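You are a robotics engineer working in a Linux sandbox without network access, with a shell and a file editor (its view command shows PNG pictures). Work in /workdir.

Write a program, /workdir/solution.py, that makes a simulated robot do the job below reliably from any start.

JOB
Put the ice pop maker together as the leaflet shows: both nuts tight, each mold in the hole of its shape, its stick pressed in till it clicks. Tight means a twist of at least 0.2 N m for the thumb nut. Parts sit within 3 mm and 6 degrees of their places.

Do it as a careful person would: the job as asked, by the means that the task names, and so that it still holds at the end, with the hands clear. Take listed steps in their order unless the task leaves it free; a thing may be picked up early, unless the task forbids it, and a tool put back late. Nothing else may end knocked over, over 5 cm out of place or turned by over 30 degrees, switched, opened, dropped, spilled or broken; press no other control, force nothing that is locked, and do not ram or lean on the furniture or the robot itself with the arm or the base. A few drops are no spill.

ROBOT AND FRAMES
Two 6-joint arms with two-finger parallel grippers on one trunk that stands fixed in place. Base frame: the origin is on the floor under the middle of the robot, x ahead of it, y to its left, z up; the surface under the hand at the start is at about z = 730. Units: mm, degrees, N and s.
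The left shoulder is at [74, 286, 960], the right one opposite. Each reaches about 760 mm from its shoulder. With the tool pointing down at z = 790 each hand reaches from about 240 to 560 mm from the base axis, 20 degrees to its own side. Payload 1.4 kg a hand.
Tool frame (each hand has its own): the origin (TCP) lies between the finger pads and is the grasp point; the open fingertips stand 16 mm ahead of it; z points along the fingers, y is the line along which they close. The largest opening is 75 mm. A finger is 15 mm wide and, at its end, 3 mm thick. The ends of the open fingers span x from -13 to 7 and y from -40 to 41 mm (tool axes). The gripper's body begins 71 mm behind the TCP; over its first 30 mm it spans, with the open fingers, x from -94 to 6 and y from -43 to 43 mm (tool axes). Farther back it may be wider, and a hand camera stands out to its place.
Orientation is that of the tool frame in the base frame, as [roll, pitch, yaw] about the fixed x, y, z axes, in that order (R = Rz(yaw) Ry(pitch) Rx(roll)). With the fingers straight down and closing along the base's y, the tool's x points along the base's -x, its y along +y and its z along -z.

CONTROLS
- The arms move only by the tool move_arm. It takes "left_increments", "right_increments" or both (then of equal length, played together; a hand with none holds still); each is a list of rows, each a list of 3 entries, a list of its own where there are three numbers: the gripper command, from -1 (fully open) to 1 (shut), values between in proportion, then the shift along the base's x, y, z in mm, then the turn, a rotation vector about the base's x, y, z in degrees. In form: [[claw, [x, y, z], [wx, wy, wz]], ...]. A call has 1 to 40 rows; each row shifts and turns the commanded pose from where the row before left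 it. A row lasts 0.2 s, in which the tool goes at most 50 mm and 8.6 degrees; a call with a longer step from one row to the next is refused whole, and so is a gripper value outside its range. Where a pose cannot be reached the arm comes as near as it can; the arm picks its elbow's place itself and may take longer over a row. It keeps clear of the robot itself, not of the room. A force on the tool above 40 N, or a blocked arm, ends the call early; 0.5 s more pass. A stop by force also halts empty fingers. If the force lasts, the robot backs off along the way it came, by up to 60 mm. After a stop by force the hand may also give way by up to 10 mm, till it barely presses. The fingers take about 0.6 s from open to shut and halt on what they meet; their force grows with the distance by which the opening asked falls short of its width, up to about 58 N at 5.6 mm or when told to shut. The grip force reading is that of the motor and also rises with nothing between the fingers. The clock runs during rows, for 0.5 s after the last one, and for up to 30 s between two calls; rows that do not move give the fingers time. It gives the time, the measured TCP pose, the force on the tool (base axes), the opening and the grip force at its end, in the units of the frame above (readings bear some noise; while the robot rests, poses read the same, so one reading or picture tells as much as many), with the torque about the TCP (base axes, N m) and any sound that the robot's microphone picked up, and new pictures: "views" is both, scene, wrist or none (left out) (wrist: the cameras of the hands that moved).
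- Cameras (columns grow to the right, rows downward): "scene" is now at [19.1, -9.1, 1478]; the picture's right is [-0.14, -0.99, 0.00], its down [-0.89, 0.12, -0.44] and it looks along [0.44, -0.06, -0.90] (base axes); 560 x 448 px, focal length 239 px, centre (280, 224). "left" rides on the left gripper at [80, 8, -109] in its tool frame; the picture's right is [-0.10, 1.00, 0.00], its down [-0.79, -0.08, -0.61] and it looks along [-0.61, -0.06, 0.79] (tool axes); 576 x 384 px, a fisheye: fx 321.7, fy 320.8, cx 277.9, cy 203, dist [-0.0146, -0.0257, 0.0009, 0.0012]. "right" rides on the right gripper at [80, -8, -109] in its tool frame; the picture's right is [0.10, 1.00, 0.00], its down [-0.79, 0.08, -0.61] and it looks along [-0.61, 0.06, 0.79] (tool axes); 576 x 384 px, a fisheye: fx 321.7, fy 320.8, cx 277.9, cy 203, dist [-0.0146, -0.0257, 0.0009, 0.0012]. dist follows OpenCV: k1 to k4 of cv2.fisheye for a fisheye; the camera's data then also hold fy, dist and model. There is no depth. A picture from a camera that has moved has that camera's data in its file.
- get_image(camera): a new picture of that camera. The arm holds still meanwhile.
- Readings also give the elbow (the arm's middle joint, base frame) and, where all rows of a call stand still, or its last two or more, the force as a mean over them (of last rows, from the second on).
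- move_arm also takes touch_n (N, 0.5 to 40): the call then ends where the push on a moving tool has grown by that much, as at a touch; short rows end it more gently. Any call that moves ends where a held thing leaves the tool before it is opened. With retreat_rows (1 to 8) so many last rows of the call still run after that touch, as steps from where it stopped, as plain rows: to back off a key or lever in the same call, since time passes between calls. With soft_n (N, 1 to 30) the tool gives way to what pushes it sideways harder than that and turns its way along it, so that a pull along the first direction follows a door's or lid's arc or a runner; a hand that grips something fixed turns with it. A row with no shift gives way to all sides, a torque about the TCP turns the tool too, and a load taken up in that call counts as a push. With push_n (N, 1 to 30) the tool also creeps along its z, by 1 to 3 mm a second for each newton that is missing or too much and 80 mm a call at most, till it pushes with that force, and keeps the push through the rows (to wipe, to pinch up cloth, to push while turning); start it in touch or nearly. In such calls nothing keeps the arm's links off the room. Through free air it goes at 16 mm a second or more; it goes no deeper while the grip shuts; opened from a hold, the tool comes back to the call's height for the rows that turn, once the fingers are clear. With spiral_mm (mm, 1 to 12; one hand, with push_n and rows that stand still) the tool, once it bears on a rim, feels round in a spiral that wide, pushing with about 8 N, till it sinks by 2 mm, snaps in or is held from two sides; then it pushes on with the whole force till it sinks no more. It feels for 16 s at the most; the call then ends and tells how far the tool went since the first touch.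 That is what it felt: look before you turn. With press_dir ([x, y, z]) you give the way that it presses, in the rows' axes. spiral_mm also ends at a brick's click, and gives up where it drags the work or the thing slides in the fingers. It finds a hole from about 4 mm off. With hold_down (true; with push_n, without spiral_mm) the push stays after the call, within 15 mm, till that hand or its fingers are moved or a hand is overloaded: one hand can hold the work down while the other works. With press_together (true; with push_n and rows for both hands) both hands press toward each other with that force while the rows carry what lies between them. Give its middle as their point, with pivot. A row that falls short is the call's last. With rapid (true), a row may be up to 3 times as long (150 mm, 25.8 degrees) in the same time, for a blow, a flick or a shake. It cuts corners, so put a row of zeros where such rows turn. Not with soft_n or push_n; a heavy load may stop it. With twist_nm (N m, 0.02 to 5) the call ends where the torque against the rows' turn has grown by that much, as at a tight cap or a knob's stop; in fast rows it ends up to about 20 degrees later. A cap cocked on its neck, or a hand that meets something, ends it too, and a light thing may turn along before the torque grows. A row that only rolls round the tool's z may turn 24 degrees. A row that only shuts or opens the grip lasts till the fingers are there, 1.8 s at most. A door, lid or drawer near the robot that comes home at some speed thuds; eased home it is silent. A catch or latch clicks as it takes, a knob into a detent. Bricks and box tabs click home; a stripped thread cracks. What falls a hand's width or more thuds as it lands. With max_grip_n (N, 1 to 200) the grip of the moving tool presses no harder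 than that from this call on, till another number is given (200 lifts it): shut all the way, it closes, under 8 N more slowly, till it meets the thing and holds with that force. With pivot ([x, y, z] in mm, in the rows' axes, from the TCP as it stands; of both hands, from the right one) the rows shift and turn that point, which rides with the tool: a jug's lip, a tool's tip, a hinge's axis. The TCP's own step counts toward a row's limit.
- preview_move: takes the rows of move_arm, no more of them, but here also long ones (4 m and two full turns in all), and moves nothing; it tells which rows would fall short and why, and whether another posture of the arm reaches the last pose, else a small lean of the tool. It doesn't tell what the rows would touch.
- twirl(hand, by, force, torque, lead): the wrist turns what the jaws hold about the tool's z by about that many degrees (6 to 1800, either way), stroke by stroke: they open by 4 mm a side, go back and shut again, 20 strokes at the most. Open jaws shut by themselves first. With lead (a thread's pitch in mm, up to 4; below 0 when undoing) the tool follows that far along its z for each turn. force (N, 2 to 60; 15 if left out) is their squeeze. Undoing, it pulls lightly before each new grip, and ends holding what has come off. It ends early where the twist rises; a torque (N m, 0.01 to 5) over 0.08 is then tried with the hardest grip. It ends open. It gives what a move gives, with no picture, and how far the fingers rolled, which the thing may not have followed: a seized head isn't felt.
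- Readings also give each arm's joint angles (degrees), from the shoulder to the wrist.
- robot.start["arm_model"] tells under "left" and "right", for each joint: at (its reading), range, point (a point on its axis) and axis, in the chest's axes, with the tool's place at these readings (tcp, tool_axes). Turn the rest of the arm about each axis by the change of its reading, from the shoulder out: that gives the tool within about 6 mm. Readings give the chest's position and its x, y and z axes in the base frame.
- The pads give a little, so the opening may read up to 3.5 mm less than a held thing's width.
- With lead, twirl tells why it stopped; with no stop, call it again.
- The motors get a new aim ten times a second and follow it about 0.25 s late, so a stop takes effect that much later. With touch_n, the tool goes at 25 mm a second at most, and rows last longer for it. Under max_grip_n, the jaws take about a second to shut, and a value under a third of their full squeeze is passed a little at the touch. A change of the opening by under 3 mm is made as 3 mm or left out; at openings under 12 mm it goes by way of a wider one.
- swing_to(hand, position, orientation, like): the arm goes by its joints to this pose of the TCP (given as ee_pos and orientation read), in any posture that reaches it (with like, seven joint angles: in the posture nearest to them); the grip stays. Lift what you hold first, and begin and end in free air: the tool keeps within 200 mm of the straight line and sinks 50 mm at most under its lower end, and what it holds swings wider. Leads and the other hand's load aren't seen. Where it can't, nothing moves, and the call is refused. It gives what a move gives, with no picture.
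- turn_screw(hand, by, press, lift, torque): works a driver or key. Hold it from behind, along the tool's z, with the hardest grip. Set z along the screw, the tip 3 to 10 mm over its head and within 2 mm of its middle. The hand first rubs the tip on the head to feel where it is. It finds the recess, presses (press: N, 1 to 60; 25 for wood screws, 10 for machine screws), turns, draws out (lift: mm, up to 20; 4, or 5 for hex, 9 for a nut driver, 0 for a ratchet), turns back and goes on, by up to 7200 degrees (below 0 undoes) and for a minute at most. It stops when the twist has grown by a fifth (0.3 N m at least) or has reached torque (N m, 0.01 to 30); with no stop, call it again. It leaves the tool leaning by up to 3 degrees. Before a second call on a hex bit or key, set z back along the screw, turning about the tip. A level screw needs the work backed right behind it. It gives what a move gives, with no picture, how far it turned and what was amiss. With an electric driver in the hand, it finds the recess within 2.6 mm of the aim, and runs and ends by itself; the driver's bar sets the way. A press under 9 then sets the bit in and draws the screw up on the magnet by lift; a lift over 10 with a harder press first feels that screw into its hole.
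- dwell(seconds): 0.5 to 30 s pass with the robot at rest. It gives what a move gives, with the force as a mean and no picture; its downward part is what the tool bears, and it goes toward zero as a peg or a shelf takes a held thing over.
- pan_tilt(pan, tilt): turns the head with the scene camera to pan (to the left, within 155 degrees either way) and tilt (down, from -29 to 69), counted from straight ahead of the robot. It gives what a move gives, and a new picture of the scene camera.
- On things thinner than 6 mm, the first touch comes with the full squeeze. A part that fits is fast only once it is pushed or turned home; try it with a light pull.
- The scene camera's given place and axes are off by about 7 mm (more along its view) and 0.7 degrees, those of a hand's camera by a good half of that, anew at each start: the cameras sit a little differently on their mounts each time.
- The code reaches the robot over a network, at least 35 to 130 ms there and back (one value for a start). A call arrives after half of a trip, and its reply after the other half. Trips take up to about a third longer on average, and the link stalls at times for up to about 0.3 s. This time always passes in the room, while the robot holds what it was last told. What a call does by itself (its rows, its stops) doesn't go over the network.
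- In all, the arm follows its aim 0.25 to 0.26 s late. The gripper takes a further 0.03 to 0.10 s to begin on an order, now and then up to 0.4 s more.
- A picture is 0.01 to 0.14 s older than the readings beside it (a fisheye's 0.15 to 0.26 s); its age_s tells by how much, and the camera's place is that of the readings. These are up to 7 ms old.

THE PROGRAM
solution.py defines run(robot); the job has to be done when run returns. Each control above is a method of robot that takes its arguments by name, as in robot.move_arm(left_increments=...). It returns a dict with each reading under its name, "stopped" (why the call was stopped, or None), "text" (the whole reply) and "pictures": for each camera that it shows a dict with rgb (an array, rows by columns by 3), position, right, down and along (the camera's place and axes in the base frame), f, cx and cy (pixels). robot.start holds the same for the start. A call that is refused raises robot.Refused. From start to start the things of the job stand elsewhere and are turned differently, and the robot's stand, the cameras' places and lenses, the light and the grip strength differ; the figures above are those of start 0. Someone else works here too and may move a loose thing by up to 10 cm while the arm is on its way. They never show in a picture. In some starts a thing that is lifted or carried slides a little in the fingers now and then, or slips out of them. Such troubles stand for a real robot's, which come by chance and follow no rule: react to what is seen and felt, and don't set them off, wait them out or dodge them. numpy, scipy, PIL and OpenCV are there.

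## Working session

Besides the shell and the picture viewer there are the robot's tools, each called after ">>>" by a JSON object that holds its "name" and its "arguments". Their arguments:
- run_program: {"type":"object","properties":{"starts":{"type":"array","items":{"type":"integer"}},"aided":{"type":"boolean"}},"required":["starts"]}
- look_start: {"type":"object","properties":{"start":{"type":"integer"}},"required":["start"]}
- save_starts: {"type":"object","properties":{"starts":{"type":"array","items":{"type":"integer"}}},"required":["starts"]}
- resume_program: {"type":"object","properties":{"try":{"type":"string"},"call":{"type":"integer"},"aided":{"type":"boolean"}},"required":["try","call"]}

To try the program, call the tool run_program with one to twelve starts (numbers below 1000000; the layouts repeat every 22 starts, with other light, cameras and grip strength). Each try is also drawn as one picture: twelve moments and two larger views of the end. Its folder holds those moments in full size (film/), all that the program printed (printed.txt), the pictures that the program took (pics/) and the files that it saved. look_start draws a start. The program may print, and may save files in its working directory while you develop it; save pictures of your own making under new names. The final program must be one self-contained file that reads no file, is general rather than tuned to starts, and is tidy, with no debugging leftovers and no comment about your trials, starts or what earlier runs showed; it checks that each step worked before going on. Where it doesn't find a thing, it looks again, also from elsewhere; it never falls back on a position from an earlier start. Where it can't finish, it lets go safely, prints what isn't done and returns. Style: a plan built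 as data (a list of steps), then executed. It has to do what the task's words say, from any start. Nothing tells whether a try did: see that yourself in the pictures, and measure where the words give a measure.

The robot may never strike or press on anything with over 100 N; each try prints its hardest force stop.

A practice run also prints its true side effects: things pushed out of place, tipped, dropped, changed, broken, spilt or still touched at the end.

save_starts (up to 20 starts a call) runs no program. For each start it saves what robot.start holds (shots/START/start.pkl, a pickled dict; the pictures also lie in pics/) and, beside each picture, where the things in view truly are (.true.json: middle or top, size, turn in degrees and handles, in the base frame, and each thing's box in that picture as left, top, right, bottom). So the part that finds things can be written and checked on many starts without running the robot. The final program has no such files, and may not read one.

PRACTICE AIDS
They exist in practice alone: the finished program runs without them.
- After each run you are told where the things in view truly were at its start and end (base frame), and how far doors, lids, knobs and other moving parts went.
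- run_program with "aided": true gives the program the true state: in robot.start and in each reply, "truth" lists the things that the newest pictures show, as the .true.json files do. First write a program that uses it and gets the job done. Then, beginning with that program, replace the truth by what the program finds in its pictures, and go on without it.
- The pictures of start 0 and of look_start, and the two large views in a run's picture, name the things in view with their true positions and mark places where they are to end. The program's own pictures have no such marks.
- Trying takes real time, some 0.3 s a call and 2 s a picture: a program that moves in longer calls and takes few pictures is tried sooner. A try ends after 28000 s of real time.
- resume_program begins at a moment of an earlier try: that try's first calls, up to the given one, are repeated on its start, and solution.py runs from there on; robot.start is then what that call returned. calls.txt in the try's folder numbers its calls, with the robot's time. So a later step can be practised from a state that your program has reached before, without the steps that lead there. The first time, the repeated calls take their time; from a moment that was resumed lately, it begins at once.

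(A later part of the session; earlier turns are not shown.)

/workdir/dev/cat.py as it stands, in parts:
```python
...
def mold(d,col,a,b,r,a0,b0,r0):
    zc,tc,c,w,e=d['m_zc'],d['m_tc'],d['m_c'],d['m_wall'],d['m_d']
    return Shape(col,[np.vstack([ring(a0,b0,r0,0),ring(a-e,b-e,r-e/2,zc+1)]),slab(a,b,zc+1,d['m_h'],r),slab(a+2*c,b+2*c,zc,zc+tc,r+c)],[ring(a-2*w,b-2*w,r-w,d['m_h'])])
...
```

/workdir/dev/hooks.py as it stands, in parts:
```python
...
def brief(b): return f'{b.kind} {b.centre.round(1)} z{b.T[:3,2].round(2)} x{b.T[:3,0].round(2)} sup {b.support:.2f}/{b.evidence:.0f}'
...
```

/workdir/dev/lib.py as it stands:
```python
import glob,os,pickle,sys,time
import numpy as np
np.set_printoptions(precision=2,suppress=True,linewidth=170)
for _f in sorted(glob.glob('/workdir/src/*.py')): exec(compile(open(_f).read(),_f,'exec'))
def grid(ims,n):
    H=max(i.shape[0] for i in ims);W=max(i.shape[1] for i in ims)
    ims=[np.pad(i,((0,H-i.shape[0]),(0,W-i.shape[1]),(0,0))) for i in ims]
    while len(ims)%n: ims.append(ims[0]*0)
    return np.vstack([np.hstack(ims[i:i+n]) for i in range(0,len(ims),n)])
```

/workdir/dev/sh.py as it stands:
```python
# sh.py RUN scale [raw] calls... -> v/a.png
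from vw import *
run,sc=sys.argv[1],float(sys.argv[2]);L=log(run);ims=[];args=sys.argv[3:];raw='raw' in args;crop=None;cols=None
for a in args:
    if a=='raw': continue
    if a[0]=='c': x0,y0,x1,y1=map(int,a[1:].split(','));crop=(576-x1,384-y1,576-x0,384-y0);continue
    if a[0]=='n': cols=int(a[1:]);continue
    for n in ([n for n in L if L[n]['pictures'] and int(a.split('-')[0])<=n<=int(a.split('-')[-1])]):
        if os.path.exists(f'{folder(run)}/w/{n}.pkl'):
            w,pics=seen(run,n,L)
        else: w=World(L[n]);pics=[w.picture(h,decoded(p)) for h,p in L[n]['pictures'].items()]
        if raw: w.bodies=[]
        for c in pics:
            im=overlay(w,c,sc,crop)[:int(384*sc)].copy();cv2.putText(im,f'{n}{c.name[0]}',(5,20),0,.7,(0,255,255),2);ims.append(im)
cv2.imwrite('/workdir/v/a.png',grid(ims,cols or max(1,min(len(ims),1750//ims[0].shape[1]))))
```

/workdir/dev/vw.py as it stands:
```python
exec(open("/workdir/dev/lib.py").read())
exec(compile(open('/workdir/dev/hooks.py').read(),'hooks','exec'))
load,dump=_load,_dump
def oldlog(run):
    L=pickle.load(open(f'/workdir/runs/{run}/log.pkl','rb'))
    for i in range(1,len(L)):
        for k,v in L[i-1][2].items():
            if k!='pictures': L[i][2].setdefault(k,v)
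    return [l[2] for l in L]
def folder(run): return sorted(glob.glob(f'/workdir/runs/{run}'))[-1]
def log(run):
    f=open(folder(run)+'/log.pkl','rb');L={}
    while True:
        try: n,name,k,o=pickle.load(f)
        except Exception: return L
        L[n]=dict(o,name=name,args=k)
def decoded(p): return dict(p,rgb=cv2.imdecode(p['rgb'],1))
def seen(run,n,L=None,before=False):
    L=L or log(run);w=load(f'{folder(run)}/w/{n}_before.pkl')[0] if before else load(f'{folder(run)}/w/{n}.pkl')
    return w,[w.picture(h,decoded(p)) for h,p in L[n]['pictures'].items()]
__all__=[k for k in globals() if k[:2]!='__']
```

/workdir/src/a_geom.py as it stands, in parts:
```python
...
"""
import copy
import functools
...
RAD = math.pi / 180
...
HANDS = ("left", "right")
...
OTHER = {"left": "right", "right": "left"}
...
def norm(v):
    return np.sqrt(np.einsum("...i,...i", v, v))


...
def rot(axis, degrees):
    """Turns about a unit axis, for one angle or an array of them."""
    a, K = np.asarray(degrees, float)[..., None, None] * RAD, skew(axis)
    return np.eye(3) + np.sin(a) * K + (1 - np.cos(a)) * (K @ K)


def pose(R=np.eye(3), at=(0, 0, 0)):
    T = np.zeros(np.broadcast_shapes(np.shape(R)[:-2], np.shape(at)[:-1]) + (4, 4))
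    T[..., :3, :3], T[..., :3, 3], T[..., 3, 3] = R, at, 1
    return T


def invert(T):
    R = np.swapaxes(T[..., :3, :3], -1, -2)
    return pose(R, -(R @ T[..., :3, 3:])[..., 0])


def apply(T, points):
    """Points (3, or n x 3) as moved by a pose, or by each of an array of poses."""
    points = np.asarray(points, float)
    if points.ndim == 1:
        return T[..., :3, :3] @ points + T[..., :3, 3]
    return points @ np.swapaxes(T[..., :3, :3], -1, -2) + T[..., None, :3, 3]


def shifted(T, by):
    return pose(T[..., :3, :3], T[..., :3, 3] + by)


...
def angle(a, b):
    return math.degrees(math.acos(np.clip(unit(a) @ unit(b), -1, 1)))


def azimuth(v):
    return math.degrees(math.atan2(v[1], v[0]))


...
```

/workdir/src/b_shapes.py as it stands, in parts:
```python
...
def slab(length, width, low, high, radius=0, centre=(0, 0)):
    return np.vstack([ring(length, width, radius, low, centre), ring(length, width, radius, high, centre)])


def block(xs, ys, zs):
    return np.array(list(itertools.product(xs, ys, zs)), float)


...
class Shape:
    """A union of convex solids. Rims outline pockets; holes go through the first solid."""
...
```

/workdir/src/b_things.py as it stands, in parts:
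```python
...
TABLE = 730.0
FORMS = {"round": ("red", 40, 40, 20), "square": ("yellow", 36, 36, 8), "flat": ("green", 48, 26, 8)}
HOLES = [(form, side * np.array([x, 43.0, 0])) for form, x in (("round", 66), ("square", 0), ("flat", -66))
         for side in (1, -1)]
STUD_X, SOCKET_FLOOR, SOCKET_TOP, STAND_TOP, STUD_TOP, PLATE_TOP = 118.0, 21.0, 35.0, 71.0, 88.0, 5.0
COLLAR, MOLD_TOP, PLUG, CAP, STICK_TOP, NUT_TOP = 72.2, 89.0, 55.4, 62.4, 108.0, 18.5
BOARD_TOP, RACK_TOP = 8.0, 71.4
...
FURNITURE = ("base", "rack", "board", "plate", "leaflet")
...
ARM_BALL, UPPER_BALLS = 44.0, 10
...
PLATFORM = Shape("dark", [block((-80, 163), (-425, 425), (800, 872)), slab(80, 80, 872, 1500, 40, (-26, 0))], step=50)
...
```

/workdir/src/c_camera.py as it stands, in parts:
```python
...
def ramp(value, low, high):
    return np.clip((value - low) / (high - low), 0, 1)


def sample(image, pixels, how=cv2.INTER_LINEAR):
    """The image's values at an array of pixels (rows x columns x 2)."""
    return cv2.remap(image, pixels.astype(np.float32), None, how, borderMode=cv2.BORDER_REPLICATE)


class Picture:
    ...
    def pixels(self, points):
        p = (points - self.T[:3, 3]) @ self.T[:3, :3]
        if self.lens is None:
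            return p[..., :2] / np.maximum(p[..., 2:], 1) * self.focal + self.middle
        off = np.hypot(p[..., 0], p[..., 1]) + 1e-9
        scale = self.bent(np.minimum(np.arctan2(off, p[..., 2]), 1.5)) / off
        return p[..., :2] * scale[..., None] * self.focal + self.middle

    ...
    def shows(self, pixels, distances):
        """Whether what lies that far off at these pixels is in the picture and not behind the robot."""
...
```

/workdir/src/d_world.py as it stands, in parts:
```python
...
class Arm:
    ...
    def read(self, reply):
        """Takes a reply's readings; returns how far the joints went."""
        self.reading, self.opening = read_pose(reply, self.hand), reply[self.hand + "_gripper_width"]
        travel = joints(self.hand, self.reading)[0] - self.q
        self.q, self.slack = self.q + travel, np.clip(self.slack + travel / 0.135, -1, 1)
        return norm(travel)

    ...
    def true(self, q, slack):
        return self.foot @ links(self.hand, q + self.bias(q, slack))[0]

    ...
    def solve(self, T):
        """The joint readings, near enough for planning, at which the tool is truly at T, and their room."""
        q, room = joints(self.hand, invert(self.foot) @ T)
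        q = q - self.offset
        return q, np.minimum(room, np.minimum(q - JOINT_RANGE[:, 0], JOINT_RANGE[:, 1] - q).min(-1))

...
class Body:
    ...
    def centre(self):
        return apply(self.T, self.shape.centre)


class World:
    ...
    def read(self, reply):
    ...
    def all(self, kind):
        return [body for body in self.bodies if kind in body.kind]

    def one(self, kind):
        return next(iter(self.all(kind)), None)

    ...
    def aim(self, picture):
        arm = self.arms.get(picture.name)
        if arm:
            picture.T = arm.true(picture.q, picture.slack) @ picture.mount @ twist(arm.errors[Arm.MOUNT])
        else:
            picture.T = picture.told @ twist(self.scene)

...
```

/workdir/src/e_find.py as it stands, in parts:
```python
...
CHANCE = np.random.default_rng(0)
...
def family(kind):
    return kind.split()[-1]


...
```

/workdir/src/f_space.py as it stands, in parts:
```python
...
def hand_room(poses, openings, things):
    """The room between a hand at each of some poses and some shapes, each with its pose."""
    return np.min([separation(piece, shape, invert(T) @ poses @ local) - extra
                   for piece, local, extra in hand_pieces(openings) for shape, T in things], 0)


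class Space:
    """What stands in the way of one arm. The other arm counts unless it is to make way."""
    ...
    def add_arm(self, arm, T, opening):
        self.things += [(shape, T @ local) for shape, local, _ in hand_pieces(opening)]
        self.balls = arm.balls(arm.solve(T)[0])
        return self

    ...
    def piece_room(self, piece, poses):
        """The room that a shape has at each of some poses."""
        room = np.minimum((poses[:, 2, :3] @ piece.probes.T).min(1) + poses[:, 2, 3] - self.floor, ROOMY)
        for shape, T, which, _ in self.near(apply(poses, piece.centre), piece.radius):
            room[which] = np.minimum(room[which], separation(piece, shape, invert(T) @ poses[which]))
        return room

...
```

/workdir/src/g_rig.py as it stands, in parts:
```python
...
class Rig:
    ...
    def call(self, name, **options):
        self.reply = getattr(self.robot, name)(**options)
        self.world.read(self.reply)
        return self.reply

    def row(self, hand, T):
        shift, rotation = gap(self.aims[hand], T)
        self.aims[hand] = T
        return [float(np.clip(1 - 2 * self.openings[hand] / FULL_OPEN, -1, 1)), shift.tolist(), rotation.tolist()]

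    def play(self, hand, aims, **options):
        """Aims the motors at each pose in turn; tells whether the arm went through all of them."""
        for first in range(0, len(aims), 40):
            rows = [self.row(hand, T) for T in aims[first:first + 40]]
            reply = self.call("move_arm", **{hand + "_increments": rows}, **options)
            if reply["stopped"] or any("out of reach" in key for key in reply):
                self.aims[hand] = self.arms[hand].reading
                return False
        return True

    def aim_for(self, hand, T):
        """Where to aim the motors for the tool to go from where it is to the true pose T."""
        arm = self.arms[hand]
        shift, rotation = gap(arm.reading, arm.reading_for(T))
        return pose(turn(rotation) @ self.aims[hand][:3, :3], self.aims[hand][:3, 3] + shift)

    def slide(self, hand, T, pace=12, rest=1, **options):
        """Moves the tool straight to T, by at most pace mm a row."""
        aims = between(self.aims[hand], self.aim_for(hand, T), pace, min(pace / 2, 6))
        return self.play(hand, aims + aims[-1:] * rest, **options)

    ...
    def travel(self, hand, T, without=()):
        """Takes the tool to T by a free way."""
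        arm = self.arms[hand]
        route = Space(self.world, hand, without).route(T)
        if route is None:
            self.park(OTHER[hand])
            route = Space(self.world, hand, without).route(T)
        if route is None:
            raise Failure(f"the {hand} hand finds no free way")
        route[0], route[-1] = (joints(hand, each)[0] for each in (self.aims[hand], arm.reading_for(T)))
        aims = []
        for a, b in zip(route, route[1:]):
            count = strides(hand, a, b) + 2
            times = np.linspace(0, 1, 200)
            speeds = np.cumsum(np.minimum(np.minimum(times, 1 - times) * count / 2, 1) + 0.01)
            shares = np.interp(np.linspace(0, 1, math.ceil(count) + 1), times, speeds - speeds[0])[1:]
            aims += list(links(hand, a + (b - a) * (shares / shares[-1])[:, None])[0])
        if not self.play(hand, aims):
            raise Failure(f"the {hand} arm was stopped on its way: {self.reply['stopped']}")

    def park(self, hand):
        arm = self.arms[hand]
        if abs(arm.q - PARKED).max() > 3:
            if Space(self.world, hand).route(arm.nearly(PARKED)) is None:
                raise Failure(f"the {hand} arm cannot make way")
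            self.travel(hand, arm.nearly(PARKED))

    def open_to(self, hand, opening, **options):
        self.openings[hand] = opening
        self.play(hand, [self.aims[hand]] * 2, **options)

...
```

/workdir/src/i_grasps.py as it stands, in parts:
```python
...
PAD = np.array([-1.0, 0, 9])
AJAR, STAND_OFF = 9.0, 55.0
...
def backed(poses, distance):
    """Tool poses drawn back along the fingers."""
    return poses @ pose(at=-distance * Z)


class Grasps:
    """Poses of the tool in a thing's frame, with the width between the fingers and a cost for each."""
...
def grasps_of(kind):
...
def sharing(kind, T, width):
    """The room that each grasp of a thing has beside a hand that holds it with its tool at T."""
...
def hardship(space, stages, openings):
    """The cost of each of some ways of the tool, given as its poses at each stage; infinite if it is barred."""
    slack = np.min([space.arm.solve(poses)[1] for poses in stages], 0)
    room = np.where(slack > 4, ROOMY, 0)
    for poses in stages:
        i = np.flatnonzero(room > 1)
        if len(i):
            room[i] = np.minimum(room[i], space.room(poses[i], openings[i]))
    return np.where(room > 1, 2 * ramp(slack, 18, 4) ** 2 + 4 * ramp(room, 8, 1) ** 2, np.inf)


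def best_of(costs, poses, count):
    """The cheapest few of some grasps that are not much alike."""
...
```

View /workdir/v/a.png

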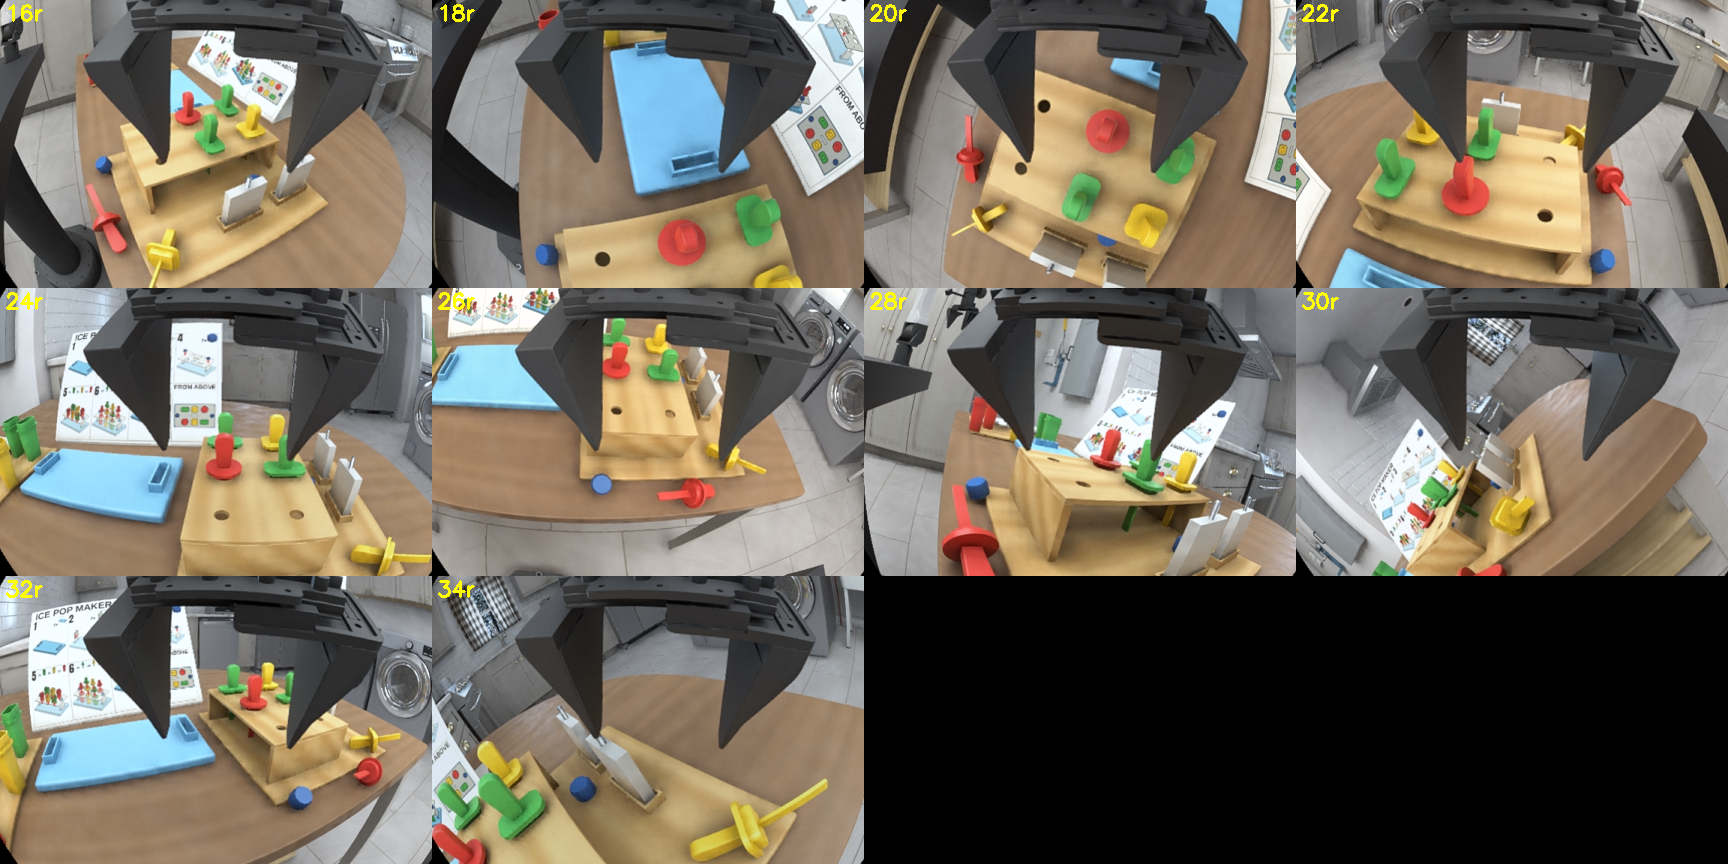

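```bash
cd /workdir; python3 - <<'E'
s=open('src/g_rig.py').read()
i=s.index("    def play(");j=s.index("    def aim_for(")
s=s[:i]+'''    def play(self, ways, **options):
        """Aims each hand's motors at its poses in turn; tells whether they went through all of them."""
        for first in range(0, len(next(iter(ways.values()))), 40):
            rows = {hand + "_increments": [self.row(hand, T) for T in way[first:first + 40]] for hand, way in ways.items()}
            reply = self.call("move_arm", **rows, **options)
            if reply["stopped"] or any("out of reach" in key for key in reply):
                self.aims.update({hand: self.arms[hand].reading for hand in ways})
                return False
        return True

'''+s[j:]
s=s.replace("return self.play(hand, aims + aims[-1:] * rest, **options)","return self.play({hand: aims + aims[-1:] * rest}, **options)")
s=s.replace("if not self.play(hand, aims):","if not self.play({hand: aims}):")
s=s.replace("self.play(hand, [self.aims[hand]] * 2, **options)","self.play({hand: [self.aims[hand]] * 2}, **options)")
s=s.replace('''        if route is None:
            self.park(OTHER[hand])''','''        if route is None and not self.arms[OTHER[hand]].load:
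            self.park(OTHER[hand])''')
open('src/g_rig.py','w').write(s)
E
cat > src/j_planner.py <<'E'
# ------------------------------------------------------------------ planning a part's way

# A hand's hold on a part: the tool's pose in the part's frame, the width between the fingers, its cost,
# and the shifts by which the part leaves the place where it lies.
Hold = collections.namedtuple("Hold", "hand T width cost exit", defaults=[None])
# Where a part goes with a hold: to its "seat", onto a "shelf" to be taken anew, or "over" to the other hand.
Leg = collections.namedtuple("Leg", "hold to T next", defaults=[None])
# A part's seat: the thing that has it, the part's poses there, the length of the straight way in,
# and the angle from the upright up to which the tool can put it there.
Seat = collections.namedtuple("Seat", "parent poses lead lean")
REGRASP = 3.0


def along(shifts, step):
    """Shifts at most a step apart along a way from zero through the given shifts."""
    corners = np.vstack([np.zeros(3), shifts])
    return np.vstack([np.linspace(a, b, 1 + max(1, math.ceil(norm(b - a) / step)))[1:]
                      for a, b in zip(corners, corners[1:])])


class Planner:
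    """Finds the holds by which a part gets from where it is to a seat."""

    def __init__(self, world, body):
        self.world, self.body, self.every = world, body, grasps_of(body.kind)
        self.spaces = {hand: Space(world, hand, [body], alone=True) for hand in HANDS}
        self.sharing = {}

    def free(self, poses):
        return self.spaces["left"].piece_room(self.body.shape, poses)

    def exits(self):
        """Ways by which the part gets clear of what is around it: straight up, or else sideways first."""
        T = self.body.T
        heights = np.arange(5, 125, 5.0)
        room = self.free(shifted(T, heights[:, None] * Z))
        stuck = T[2, 2] > 0.97 and family(self.body.kind) in ("stick", "stand", "mold", "nut", "plate")
        if stuck or room.min() > -1.2:
            clear = np.flatnonzero((np.minimum.accumulate(room[::-1])[::-1] >= min(room.max(), 12) - 2) & (heights > 20))
            yield 0.0, [heights[clear[0] if len(clear) else -1] * Z]
            if stuck:
                return
        ways = [[lift * Z, lift * Z + length * way, (lift + 50) * Z + length * way]
                for lift in (3, 9) for length in (15, 30, 50, 75, 105, 135) for way in rot(Z, range(0, 360, 15)) @ X]
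        steps = [along(way, 7) for way in ways]
        rooms = np.split(self.free(shifted(T, np.vstack(steps))), np.cumsum([len(each) for each in steps]))
        costs = np.array([0.5 + norm(way[1]) / 80 + 0.15 * ramp(room, 5, -1).sum() + 9 * ramp(room[-1], 6, 0)
                          if room.min() > -1.2 else np.inf for way, room in zip(ways, rooms)])
        for _ in range(4):
            best = costs.argmin()
            if costs[best] < 8:
                yield costs[best], ways[best]
            costs[[angle(way[1] * (1, 1, 0), ways[best][1] * (1, 1, 0)) < 35 for way in ways]] = np.inf

    def takings(self, hand, exits):
        """The cost of taking the part with each grasp, and the way out that goes with it."""
        every, space = self.every, self.spaces[hand]
        poses, openings = self.body.T @ every.poses, every.widths + AJAR
        reaching = hardship(space, [backed(poses, distance) for distance in (0, 15, 32, STAND_OFF)], openings)
        i, costs = np.flatnonzero(np.isfinite(reaching)), np.full((len(exits), len(poses)), np.inf)
        for k, (cost, way) in enumerate(exits if len(i) else ()):
            leaving = hardship(space, [shifted(poses[i], by) for by in along(way, 22)], every.widths[i])
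            costs[k, i] = cost + np.maximum(reaching[i], leaving) + every.costs[i] + 0.4 * (1 + poses[i, 2, 2])
        return costs.min(0), [exits[k][1] for k in costs.argmin(0)]

    def seatings(self, hand, grasps, seat):
        """The cost of seating the part with each of some grasps, and the best of the seat's poses for each."""
        poses = (seat.parent.T @ seat.poses)[:, None] @ grasps.poses
        lean = np.arccos((-poses[..., 2, 2]).clip(-1, 1)) / RAD
        costs, which = np.full(lean.shape, np.inf), np.nonzero(lean < seat.lean)
        if len(which[0]):
            poses = poses[which]
            stages = [poses, backed(poses, 20), backed(poses, 45)]
            stages += [shifted(poses, by) for by in along([(seat.lead + 15) * Z], 30)]
            costs[which] = hardship(self.spaces[hand], stages, grasps.widths[which[1]] + AJAR) + (lean[which] / 40) ** 2
        return costs.min(0) + grasps.costs, seat.poses[costs.argmin(0)]

    def holds(self, hand, costs, count, exits=None):
        every = self.every
        return [Hold(hand, every.poses[i], every.widths[i], costs[i], exits and exits[i])
                for i in best_of(costs, every.poses, count)]

    def first_holds(self, exits):
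        return [hold for hand in HANDS for costs, ways in [self.takings(hand, exits)]
                for hold in self.holds(hand, costs, 10, ways)]

    def crowding(self, hold):
        """The cost of each grasp while another hand has this hold."""
        key = hold.T.tobytes()
        if key not in self.sharing:
            room = sharing(self.body.kind, hold.T, hold.width)
            self.sharing[key] = np.where(room > 3, 3 * ramp(room, 16, 3) ** 2, np.inf)
        return self.sharing[key]

    def meeting(self, giver, taker):
        """A pose of the part in the air at which two hands can both hold it."""
        R = Rotation.random(5000, CHANCE).as_matrix()
        poses = pose(R, CHANCE.uniform((310, -130, 880), (470, 130, 1060), (len(R), 3)) - R @ self.body.shape.centre)
        slack = np.min([self.world.arms[hold.hand].solve(backed(poses @ hold.T, distance))[1]
                        for hold in (giver, taker) for distance in (0, STAND_OFF)], 0)
        order = np.argsort(poses[:, 2, 3] / 100 + 3 * ramp(slack, 30, 8) + 99 * (slack < 8))[:60]
        poses = poses[order[slack[order] > 8]]
        for hold, distance in itertools.product((giver, taker), (0, STAND_OFF)):
            if len(poses):
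                load = (self.body.shape, invert(hold.T)) if distance == 0 else None
                poses = poses[self.spaces[hold.hand].room(backed(poses @ hold.T, distance), hold.width + 20, load) > 20]
        for T in poses[:12]:
            arms = [self.world.arms[hold.hand] for hold in (giver, taker)]
            space = Space(self.world, taker.hand, self.world.bodies, alone=True)
            space.add_arm(arms[0], T @ giver.T, giver.width + AJAR)
            ends = np.array([backed(T @ taker.T, distance) for distance in (0, STAND_OFF)])
            balls = [arm.balls(arm.solve(T @ hold.T)[0]) for arm, hold in zip(arms, (giver, taker))]
            if space.room(ends, taker.width + AJAR).min() > 2 and cdist(*balls).min() > 2 * ARM_BALL + 25:
                return T
        return None

    @functools.cached_property
    def shelves(self):
        """Poses at which the part can stand free on the table, a board or the rack."""
        world, count = self.world, 1500
        rack, board = world.one("rack").T, world.one("board").T
        spots = [apply(T, CHANCE.uniform((*low, z), (*high, z), (count // 4, 3))) for T, low, high, z in (
            (rack, (-160, 150), (200, 500), 0), (board, (-120, -115), (120, 115), BOARD_TOP),
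            (rack, (-120, -110), (120, 110), BOARD_TOP), (rack, (-88, 2), (88, 103), RACK_TOP))]
        poses = pose(rot(Z, CHANCE.uniform(0, 360, count)), np.vstack(spots))
        poses = poses[self.free(shifted(poses, 15 * Z)) > 13.5]
        return poses[(self.free(shifted(poses, 30 * Z)) > 25) & (self.free(shifted(poses, 90 * Z)) > 25)]

    def shelf(self, giver, taker):
        """A pose at which the part can be put down with one hold and taken up with another."""
        poses, costs = self.shelves, 0
        for hold in (giver, taker) if len(poses) else ():
            tools = poses @ hold.T
            stages = [tools, backed(tools, 25), backed(tools, STAND_OFF), shifted(tools, 40 * Z)]
            own = hardship(self.spaces[hold.hand], stages, np.full(len(poses), hold.width + 20))
            poses, costs = poses[np.isfinite(own)], (costs + own)[np.isfinite(own)]
            if not len(poses):
                break
        return poses[costs.argmin()] if len(poses) else None

    def chains(self, firsts, seat):
        """Orders of holds that may lead to the seat: cost, holds, and how each passes to the next."""
        every, stands = self.every, family(self.body.kind) in ("mold", "nut")
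        floor = Shape("wood", [slab(900, 900, -50, 0)], step=900)
        seating = {hand: self.seatings(hand, every, seat)[0] for hand in HANDS}
        lasts = [hold for hand in HANDS for hold in self.holds(hand, seating[hand], 8)]
        for first in firsts:
            taker = OTHER[first.hand]
            for last in self.holds(taker, seating[taker] + self.crowding(first), 4):
                yield first.cost + REGRASP + last.cost, (first, last), "over"
            upright = stands and hand_room(first.T[None], first.width + AJAR, [(floor, np.eye(4))])[0] > 1.5
            for last in lasts:
                if upright:
                    yield first.cost + REGRASP - 0.5 + last.cost, (first, last), "shelf"
                if last.hand == first.hand:
                    for middle in self.holds(taker, every.costs + self.crowding(first) + self.crowding(last), 2):
                        yield first.cost + 2 * REGRASP + middle.cost + last.cost, (first, middle, last), "over"

    def leg(self, seat, held=None):
        """The next leg of the part's way to the seat, from where it lies or with the hold that it is in."""
        if held:
            return self.best_leg([held], seat)
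        exits = self.exits()
        tried = list(itertools.islice(exits, 1))
        leg = tried and self.best_leg(self.first_holds(tried), seat)
        if not leg:
            tried += list(exits)
            leg = tried and self.best_leg(self.first_holds(tried), seat)
        return leg or None

    def best_leg(self, firsts, seat):
        cost, leg = np.inf, None
        for hand in HANDS:
            own = [hold for hold in firsts if hold.hand == hand]
            if own:
                grasps = Grasps(np.array([hold.T for hold in own]), *zip(*(hold[2:4] for hold in own)))
                costs, poses = self.seatings(hand, grasps, seat)
                if costs.min() < cost:
                    cost, leg = costs.min(), Leg(own[costs.argmin()], "seat", poses[costs.argmin()])
        if not firsts or cost < min(hold.cost for hold in firsts) + REGRASP:
            return leg
        for total, holds, how in sorted(self.chains(firsts, seat), key=lambda chain: chain[0])[:40]:
            if total > cost:
                break
            stations = [(self.meeting if how == "over" else self.shelf)(*pair) for pair in zip(holds, holds[1:])]
            if all(T is not None for T in stations):
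                return Leg(holds[0], how, stations[0], holds[1])
        return leg
E
sed -i 's/^import copy$/import collections\nimport copy/' src/a_geom.py
cat > src/k_seats.py <<'E'
# ------------------------------------------------------------------ where the parts belong


def turned(at, turns):
    return pose(rot(Z, turns), at)


def socket_seat(world, end):
    return Seat(world.one("base"), turned((end * STUD_X, 0, SOCKET_FLOOR), (0, 180)), SOCKET_TOP - SOCKET_FLOOR, 50)


def plate_seat(world):
    return Seat(world.one("base"), turned((0, 0, SOCKET_FLOOR + STAND_TOP), (0, 180)), STUD_TOP - STAND_TOP, 50)


def stud_seat(stand):
    return Seat(stand, turned((0, 0, STUD_TOP - 3), range(0, 360, 30)), 3, 4)


def hole_seat(world, form, at):
    turns = range(0, 360, {"round": 30, "square": 90, "flat": 180}[form])
    return Seat(world.one("plate"), turned(at + (PLATE_TOP - COLLAR) * Z, turns), COLLAR, 62)


def mouth_seat(world, mold):
    """A stick's seat in a mold, with its handle along the plate."""
    form, lengthwise = mold.kind.split()[0], azimuth(mold.T[:3, :3].T @ world.one("plate").T[:3, 0])
    turn_by = lengthwise if form == "round" else 90 * round(lengthwise / 90)
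    return Seat(mold, turned((MOLD_TOP - CAP) * Z, (turn_by, turn_by + 180)), CAP, 62)
E
cat > dev/t23.py <<'E'
# plan every step of a surveyed layout, teleporting the parts
from vw import *
def world_of(s):
    f=sorted(glob.glob(f'/workdir/runs/00[789]_start{s}/w/job*.pkl'))[-1];w=load(f).world;w.floor=TABLE
    for a in w.arms.values(): a.__dict__.setdefault('load',None)
    return w
def tilt(T): return round(math.degrees(math.acos(np.clip(-T[2,2],-1,1))))
def go(w,b,seat):
    t=time.time();held=None;txt=''
    for k in range(5):
        leg=Planner(w,b).leg(seat,held)
        if leg is None: txt+=' NONE';break
        h=leg.hold;txt+=f' {h.hand[0].upper()}(w{h.width:.0f} z{apply(h.T,PAD)[2]:.0f} t{tilt(b.T@h.T)} c{h.cost:.1f}{" side" if h.exit and len(h.exit)>1 else ""})>{leg.to}'
        if leg.to=='seat': b.T=seat.parent.T@leg.T;txt+=f' t{tilt(b.T@h.T)}';break
        b.T=leg.T;held=leg.next._replace(cost=0) if leg.to=='over' else None
    else: txt+=' LOOP'
    if 'NONE' in txt or 'LOOP' in txt: b.T=seat.parent.T@seat.poses[0]
    if V or 'NONE' in txt or 'LOOP' in txt or txt.count('>')>1: print(f'  {b.kind:12} {time.time()-t:4.1f}s{txt}')
V='v' in sys.argv
if __name__=='__main__':
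  for s in [a for a in sys.argv[1:] if a!='v']:
    w=world_of(s);base=w.one('base');base.T[0,3]=max(w.one('rack').T[0,3]-100,350);print(s,base.T[:2,3])
    st=w.all('stand')
    for b,e in zip(st,(1,-1)): go(w,b,socket_seat(w,e))
    go(w,w.one('plate'),plate_seat(w))
    for b,s in zip(w.all('nut'),st): go(w,b,stud_seat(s));b.T[2,3]-=9
    for f in FORMS:
        for b,at in zip(w.all(f+' mold'),[a for g,a in HOLES if g==f]): go(w,b,hole_seat(w,f,at))
    for f in FORMS:
        for b,m in zip(w.all(f+' stick'),w.all(f+' mold')): go(w,b,mouth_seat(w,m))
E
python3 dev/t23.py 0 v
```

```text
0 [350.   -54.41]
  stand         0.5s R(w12 z56 t2 c0.0)>seat t0
  stand         0.1s R(w12 z56 t0 c0.0)>seat t0
  plate         0.2s L(w10 z14 t15 c0.0)>seat t15
  nut           0.5s NONE
  nut           0.2s R(w25 z14 t2 c0.6)>seat t0
  round mold    0.7s R(w40 z85 t30 c0.8)>seat t30
  round mold    0.4s L(w40 z83 t0 c0.0)>seat t0
  square mold   0.3s L(w36 z85 t30 c0.8)>seat t30
  square mold   0.2s L(w36 z85 t30 c0.8)>seat t30
  flat mold     0.3s L(w26 z85 t15 c0.7)>seat t15
  flat mold     0.1s L(w26 z85 t30 c0.8)>seat t30
  round stick   1.2s NONE
  round stick   5.2s R(w11 z82 t2 c4.9 side)>over L(w44 z64 t69 c0.0)>seat t30
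  square stick  0.5s R(w11 z82 t15 c0.0)>seat t15
  square stick  0.9s NONE
  flat stick    0.6s R(w11 z82 t30 c0.1)>seat t30
  flat stick    8.3s R(w10 z40 t3 c0.6)>over L(w11 z82 t73 c0.0)>seat t30
```

```bash
cd /workdir; sed -i 's/4 \* ramp(room, 8, 1) \*\* 2, np.inf/4 * ramp(room, 6, 1) ** 2, np.inf/' src/i_grasps.py; cat > dev/t24.py <<'E'
from t23 import *
w=world_of(sys.argv[1])
for b in w.bodies:
    if b.kind in FURNITURE or 'mold' in b.kind or (b.T[2,2]>.97 and b.kind!='nut'): continue
    p=Planner(w,b);ex=list(itertools.islice(p.exits(),1));g=p.every;P=b.T@g.poses;h='right'
    sl=w.arms[h].solve(P)[1];r=p.spaces[h].room(P,g.widths+AJAR)
    c=p.takings(h,ex)[0] if ex else np.array([np.inf])
    print(brief(b)[:72],'exit',ex and ex[0][1][-1],'ik',(sl>4).sum(),'room',(r>1).sum(),'both',((sl>4)&(r>1)).sum(),'ok',np.isfinite(c).sum(),c.min().round(1))
E
python3 dev/t24.py 0;python3 dev/t23.py 1 2 3 4 5 6 7 8 9 10 11 14
```

```text
nut [ 239.4 -290.6  748.3] z[0.03 0.01 1.  ] x[-0.36  0.93  0.  ] sup 0. exit [ 0.  0. 25.] ik 105 room 2 both 0 ok 0 inf
nut [ 245.1 -447.6  747.8] z[ 0.02 -0.02  1.  ] x[-0.96  0.27  0.03] sup exit [ 0.  0. 25.] ik 126 room 68 both 38 ok 37 0.3
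round stick [ 236.1 -385.3  761.3] z[-0.89 -0.1  -0.44] x[-0.45  0.01  0 exit [ 0.  0. 45.] ik 67 room 2 both 0 ok 0 inf
round stick [ 389.2 -396.3  761.7] z[ 0.74 -0.62 -0.28] x[ 0.22 -0.17  0 exit [14.49 -3.88 59.  ] ik 41 room 0 both 0 ok 0 inf
square stick [ 193.6 -236.5  753.5] z[-0.07 -0.95 -0.32] x[-1.    0.07   exit [  0.   0. 120.] ik 126 room 0 both 0 ok 0 inf
flat stick [ 308.9 -446.   755.4] z[-0.01  0.98 -0.21] x[-1.   -0.01 -0. exit [ 0.  0. 25.] ik 66 room 35 both 18 ok 16 0.6
1 [352.89 -68.11]
  nut           7.1s R(w25 z14 t21 c0.6)>shelf R(w25 z11 t0 c0.7)>seat t0
  nut           6.8s R(w25 z11 t17 c0.5)>shelf R(w25 z11 t0 c0.4)>seat t0
  round stick   2.4s NONE
2 [350.   -63.71]
  nut           0.2s NONE
  square stick  1.4s NONE
  flat stick    0.6s NONE
3 [446.04 -66.24]
  nut           0.2s NONE
  flat mold     4.4s L(w26 z85 t60 c0.9)>shelf R(w48 z85 t15 c0.7)>seat t15
  round stick   8.9s R(w3 z40 t2 c1.1 side)>over L(w11 z82 t82 c0.0)>seat t15
  square stick  8.6s R(w10 z40 t18 c0.6)>over L(w11 z82 t65 c0.0)>seat t45
  flat stick    0.9s NONE
4 [387.6 -20.8]
  nut           7.2s L(w25 z14 t30 c1.8)>shelf L(w25 z11 t0 c0.4)>seat t0
  round stick   8.4s R(w10 z40 t5 c0.6)>over L(w11 z82 t72 c0.0)>seat t30
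  square stick  8.1s R(w3 z40 t1 c0.4)>over L(w11 z82 t63 c0.0)>seat t15
5 [350.   -13.66]
  nut           0.5s NONE
  nut           0.5s NONE
  round stick   8.2s R(w3 z40 t3 c0.4)>over L(w11 z82 t77 c0.0)>seat t15
  flat stick    5.4s R(w10 z8 t3 c3.9)>over L(w11 z82 t61 c0.0)>seat t15
  flat stick    7.4s R(w10 z40 t18 c1.6 side)>over L(w11 z82 t83 c0.0)>seat t15
6 [350.   -51.89]
  nut           0.1s NONE
  round stick   7.0s R(w3 z40 t14 c1.4)>over L(w11 z82 t71 c0.0)>seat t45
7 [ 350.   -164.39]
  flat mold     5.0s L(w48 z83 t15 c0.4)>shelf R(w26 z83 t0 c0.0)>seat t0
  round stick   7.3s R(w3 z40 t1 c0.4)>over L(w11 z82 t79 c0.0)>seat t15
  square stick  7.4s R(w3 z24 t2 c2.6 side)>over L(w11 z82 t90 c0.0)>seat t30
  flat stick    7.9s R(w10 z40 t3 c0.7)>over L(w11 z91 t52 c0.0)>seat t30
8 [350.    37.19]
  nut          12.5s NONE
  nut           0.6s NONE
  square stick  1.2s NONE
  square stick  7.5s R(w3 z40 t4 c3.6 side)>over L(w11 z82 t61 c0.0)>seat t15
  flat stick    0.8s NONE
  flat stick    0.4s NONE
9 [404.51 -63.63]
  nut           0.2s NONE
  round stick   8.2s R(w3 z24 t59 c2.1 side)>over L(w11 z82 t73 c0.0)>seat t15
10 [350.   -53.04]
  square stick  0.8s NONE
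11 [379.88  41.57]
  nut          11.0s NONE
  round stick   0.8s NONE
  flat stick    8.0s R(w10 z40 t27 c0.6)>over L(w11 z82 t41 c0.0)>seat t15
14 [350.    32.81]
  nut          19.6s NONE
  round stick   8.1s R(w3 z40 t3 c0.4)>over L(w11 z82 t70 c0.0)>seat t30
  round stick   1.4s NONE
  square stick  1.6s NONE
  flat stick    0.5s NONE
```

```bash
cd /workdir; cat > dev/t25.py <<'E'
from vw import *
import json
def gauge(s,w):
    tr=json.load(open(f'/workdir/shots/{s}/pics/000_scene.true.json'))['things'];A=[];B=[]
    for t in tr:
        if t['name'] in('end stand','mold plate','flat mold'):
            k={'end stand':'stand','mold plate':'plate','flat mold':'flat mold'}[t['name']];c=np.array(t['centre']);b=min(w.all(k),key=lambda b:norm(b.centre-c));A.append(c[:2]);B.append(b.centre[:2])
    A=np.array(A);B=np.array(B);a=A-A.mean(0);b=B-B.mean(0);th=math.degrees(math.atan2((a[:,0]*b[:,1]-a[:,1]*b[:,0]).sum(),(a*b).sum()))
    R=rot(Z,th);return pose(R,np.r_[B.mean(0),0]-R@np.r_[A.mean(0),0])
def views():
  for s in (0,1,2,4,5,6,7,8,10,11):
    run=f'008_start{s}';L=log(run);W=load(glob.glob(folder(run)+'/w/job*')[0]).world;G=gauge(s,W)
    for n in L:
        if os.path.exists(f'{folder(run)}/w/{n}.pkl'):
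            w,(c,)=seen(run,n,L);W.aim(c);c.T=invert(G)@c.T
            P=block((163,),np.linspace(-420,420,60),(800,872));k=c.shows(c.pixels(P),norm(P-c.T[:3,3])).sum()
            if k>25: yield s,n,c,k
if __name__=='__main__':
    V=sorted(views(),key=lambda v:-v[3]);print([(v[0],v[1],v[3]) for v in V]);ims=[]
    for s,n,c,k in V[:6]:
        im=c.rgb[...,::-1].clip(0,255);im=(255*(im/255)**.6).astype(np.uint8).copy()
        for p in c.pixels(PLATFORM.points[:400]) : 
            if abs(p).max()<999: cv2.circle(im,tuple(p.round().astype(int).tolist()),2,(255,0,255),-1)
        ims.append(im[::-1,::-1])
    cv2.imwrite('v/a.png',grid(ims,3))
E
python3 dev/t25.py | sed 's/np.int64//g'
```

```text
[(7, 22, (120)), (7, 20, (118)), (0, 16, (110)), (10, 18, (109)), (11, 34, (107)), (2, 16, (106)), (4, 16, (90)), (4, 28, (87)), (11, 16, (82)), (0, 18, (79)), (10, 9, (79)), (0, 9, (78)), (1, 18, (75)), (2, 32, (74)), (0, 13, (73)), (5, 16, (73)), (10, 16, (73)), (8, 16, (71)), (5, 20, (70)), (7, 11, (70)), (10, 13, (68)), (11, 18, (67)), (5, 24, (54)), (4, 18, (53)), (5, 13, (47)), (6, 16, (45)), (8, 18, (45)), (2, 11, (44)), (6, 11, (44)), (10, 7, (44)), (1, 11, (43)), (6, 9, (43)), (2, 9, (42)), (10, 11, (42)), (1, 9, (40)), (0, 7, (39)), (2, 34, (39)), (2, 18, (38)), (5, 9, (38)), (11, 32, (38)), (0, 11, (37)), (8, 20, (37)), (6, 26, (36)), (5, 22, (34)), (1, 16, (33)), (7, 9, (33)), (8, 22, (33)), (8, 24, (33)), (6, 13, (32)), (0, 24, (31)), (2, 13, (31)), (8, 13, (31)), (11, 11, (31)), (4, 20, (30)), (8, 9, (30)), (1, 13, (29)), (4, 11, (29)), (11, 22, (27))]
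```

View /workdir/v/a.png

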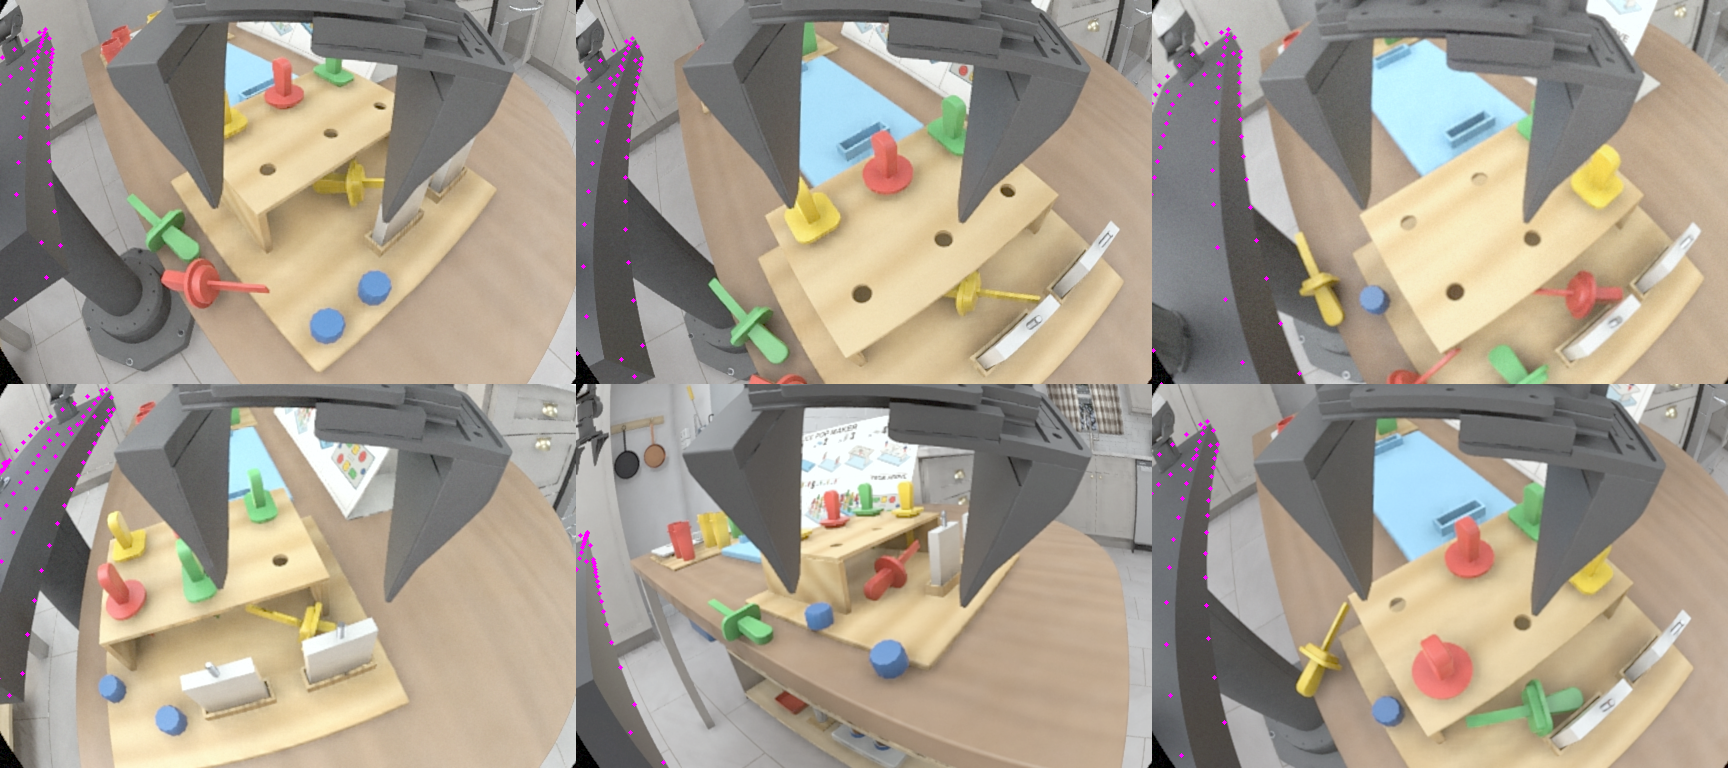

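```bash
cd /workdir; cat > dev/t26.py <<'E'
from t25 import *
V=[v[2] for v in views()]
G=[]
for c in V:
    g=cv2.GaussianBlur(np.log(c.rgb.mean(2)+8),(0,0),.8);G.append(np.hypot(cv2.Sobel(g,-1,1,0),cv2.Sobel(g,-1,0,1)))
def sc(P):
    t=0
    for c,g in zip(V,G):
        u=c.pixels(P);k=c.shows(u,norm(P-c.T[:3,3]))
        if k.any(): t+=np.sqrt(sample(g,u[k][None])).sum()
    return t
ys=np.linspace(-400,400,60)
for z0 in (872,800):
    S=np.array([[sc(block((x,),ys,(z,))) for z in range(z0-14,z0+15,2)] for x in range(150,171,2)]);i,j=np.unravel_index(S.argmax(),S.shape);print(150+2*i,z0-14+2*j,S.max(),np.median(S))
for sg in (1,-1):
    S=[sc(np.vstack([block(np.linspace(60,155,30),(sg*y,),(870,)),block((160,),(sg*y,),np.linspace(805,865,20))])) for y in range(400,440,2)];print(400+2*np.argmax(S),max(S),np.median(S))
E
python3 dev/t26.py; python3 dev/sh.py 008_start11 2.5 c130,110,420,340 34 16 n2
```

```text
164 858 1392.4043 455.75134
162 794 2534.5273 892.5568
434 839.30554 686.66235
432 217.82971 175.26335
```

View /workdir/v/a.png

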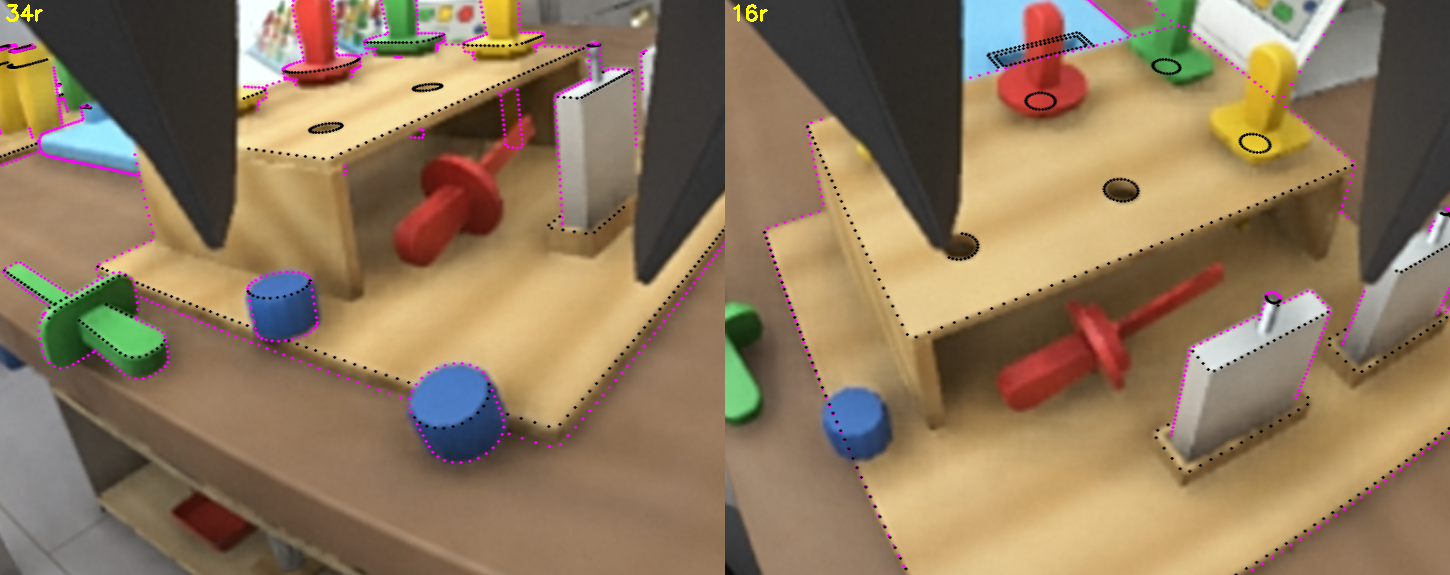

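```bash
cd /workdir; cat >> dev/t26.py <<'E'
xs=np.arange(146,176,1.);zs=np.arange(780,890,2.)
S=np.array([[sc(block((x,),ys[::2],(z,))) for z in zs] for x in xs])
for lo,hi in((780,825),(840,890)):
    k=(zs>=lo)&(zs<hi);print([(int(z),int(xs[S[:,j].argmax()]),int(S[:,j].max())) for j,z in enumerate(zs) if k[j]][::2])
# rack walls
Rk=[]
for s in (0,1,2,4,5,6,7,8,10,11):
    run=f'008_start{s}';L=log(run);W=load(glob.glob(folder(run)+'/w/job*')[0]).world
    for n in L:
        if n>14 and os.path.exists(f'{folder(run)}/w/{n}.pkl'):
            w,(c,)=seen(run,n,L);g=cv2.GaussianBlur(np.log(c.rgb.mean(2)+8),(0,0),.7);Rk.append((c,np.hypot(cv2.Sobel(g,-1,1,0),cv2.Sobel(g,-1,0,1)),w.one('rack').T))
def sr(P):
    t=0
    for c,g,T in Rk:
        Q=apply(T,P);u=c.pixels(Q);k=c.shows(u,norm(Q-c.T[:3,3]))
        if k.any(): t+=np.sqrt(sample(g,u[k][None])).sum()
    return t
xs=np.arange(-114,-92,1.);yy=np.arange(-24,-8,1.);S=np.array([[sr(block((x,),(y,),np.linspace(12,50,12))) for y in yy] for x in xs]);print((S/10).round().astype(int))
E
python3 dev/t26.py | tail -24
```

```text
[(780, 151, 736), (784, 154, 829), (788, 158, 967), (792, 161, 1193), (796, 163, 1239), (800, 166, 1022), (804, 171, 824), (808, 175, 683), (812, 175, 583), (816, 175, 504), (820, 175, 430), (824, 168, 414)]
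[(840, 171, 364), (844, 148, 385), (848, 152, 437), (852, 156, 517), (856, 162, 648), (860, 164, 679), (864, 171, 557), (868, 175, 460), (872, 175, 350), (876, 175, 294), (880, 174, 255), (884, 169, 247), (888, 170, 243)]
[[30 29 29 29 29 30 31 33 34 35 34 34 33 33 33 33]
 [29 30 30 30 30 31 33 35 36 36 35 35 34 34 34 34]
 [29 30 31 31 32 33 34 36 36 36 36 35 34 34 34 34]
 [29 31 32 34 35 35 36 35 35 35 35 34 33 33 33 32]
 [29 31 34 37 38 37 36 35 34 34 33 32 32 32 31 31]
 [30 33 35 37 38 38 36 34 33 33 33 33 32 31 31 30]
 [31 33 34 34 34 34 34 33 33 33 33 33 32 32 31 30]
 [32 33 33 31 30 30 30 32 33 34 34 33 32 31 31 30]
 [33 33 32 30 29 28 29 30 32 33 33 33 32 31 30 30]
 [33 33 32 31 29 28 28 30 31 32 33 32 32 30 29 29]
 [34 34 33 32 31 30 29 30 31 32 32 32 31 30 29 28]
 [33 33 34 35 36 34 32 31 32 32 33 32 32 31 30 29]
 [32 32 34 36 38 37 36 34 33 33 34 35 34 33 31 30]
 [30 30 31 33 36 37 37 36 35 35 35 35 35 34 33 31]
 [28 28 28 29 31 33 35 36 36 35 35 35 35 35 34 32]
 [27 27 27 27 28 29 31 33 34 34 34 34 34 34 34 33]
 [27 27 27 27 27 28 29 31 32 33 33 33 33 34 33 32]
 [27 27 26 26 27 27 28 30 32 33 33 33 33 33 32 32]
 [27 27 27 26 27 27 28 29 31 33 33 33 32 32 31 31]
 [27 27 27 27 27 27 27 29 30 32 33 33 32 31 31 31]
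 [28 28 27 27 27 27 28 29 30 32 33 33 32 31 31 30]
 [28 28 27 27 27 27 28 29 30 31 32 33 32 32 31 30]]
```

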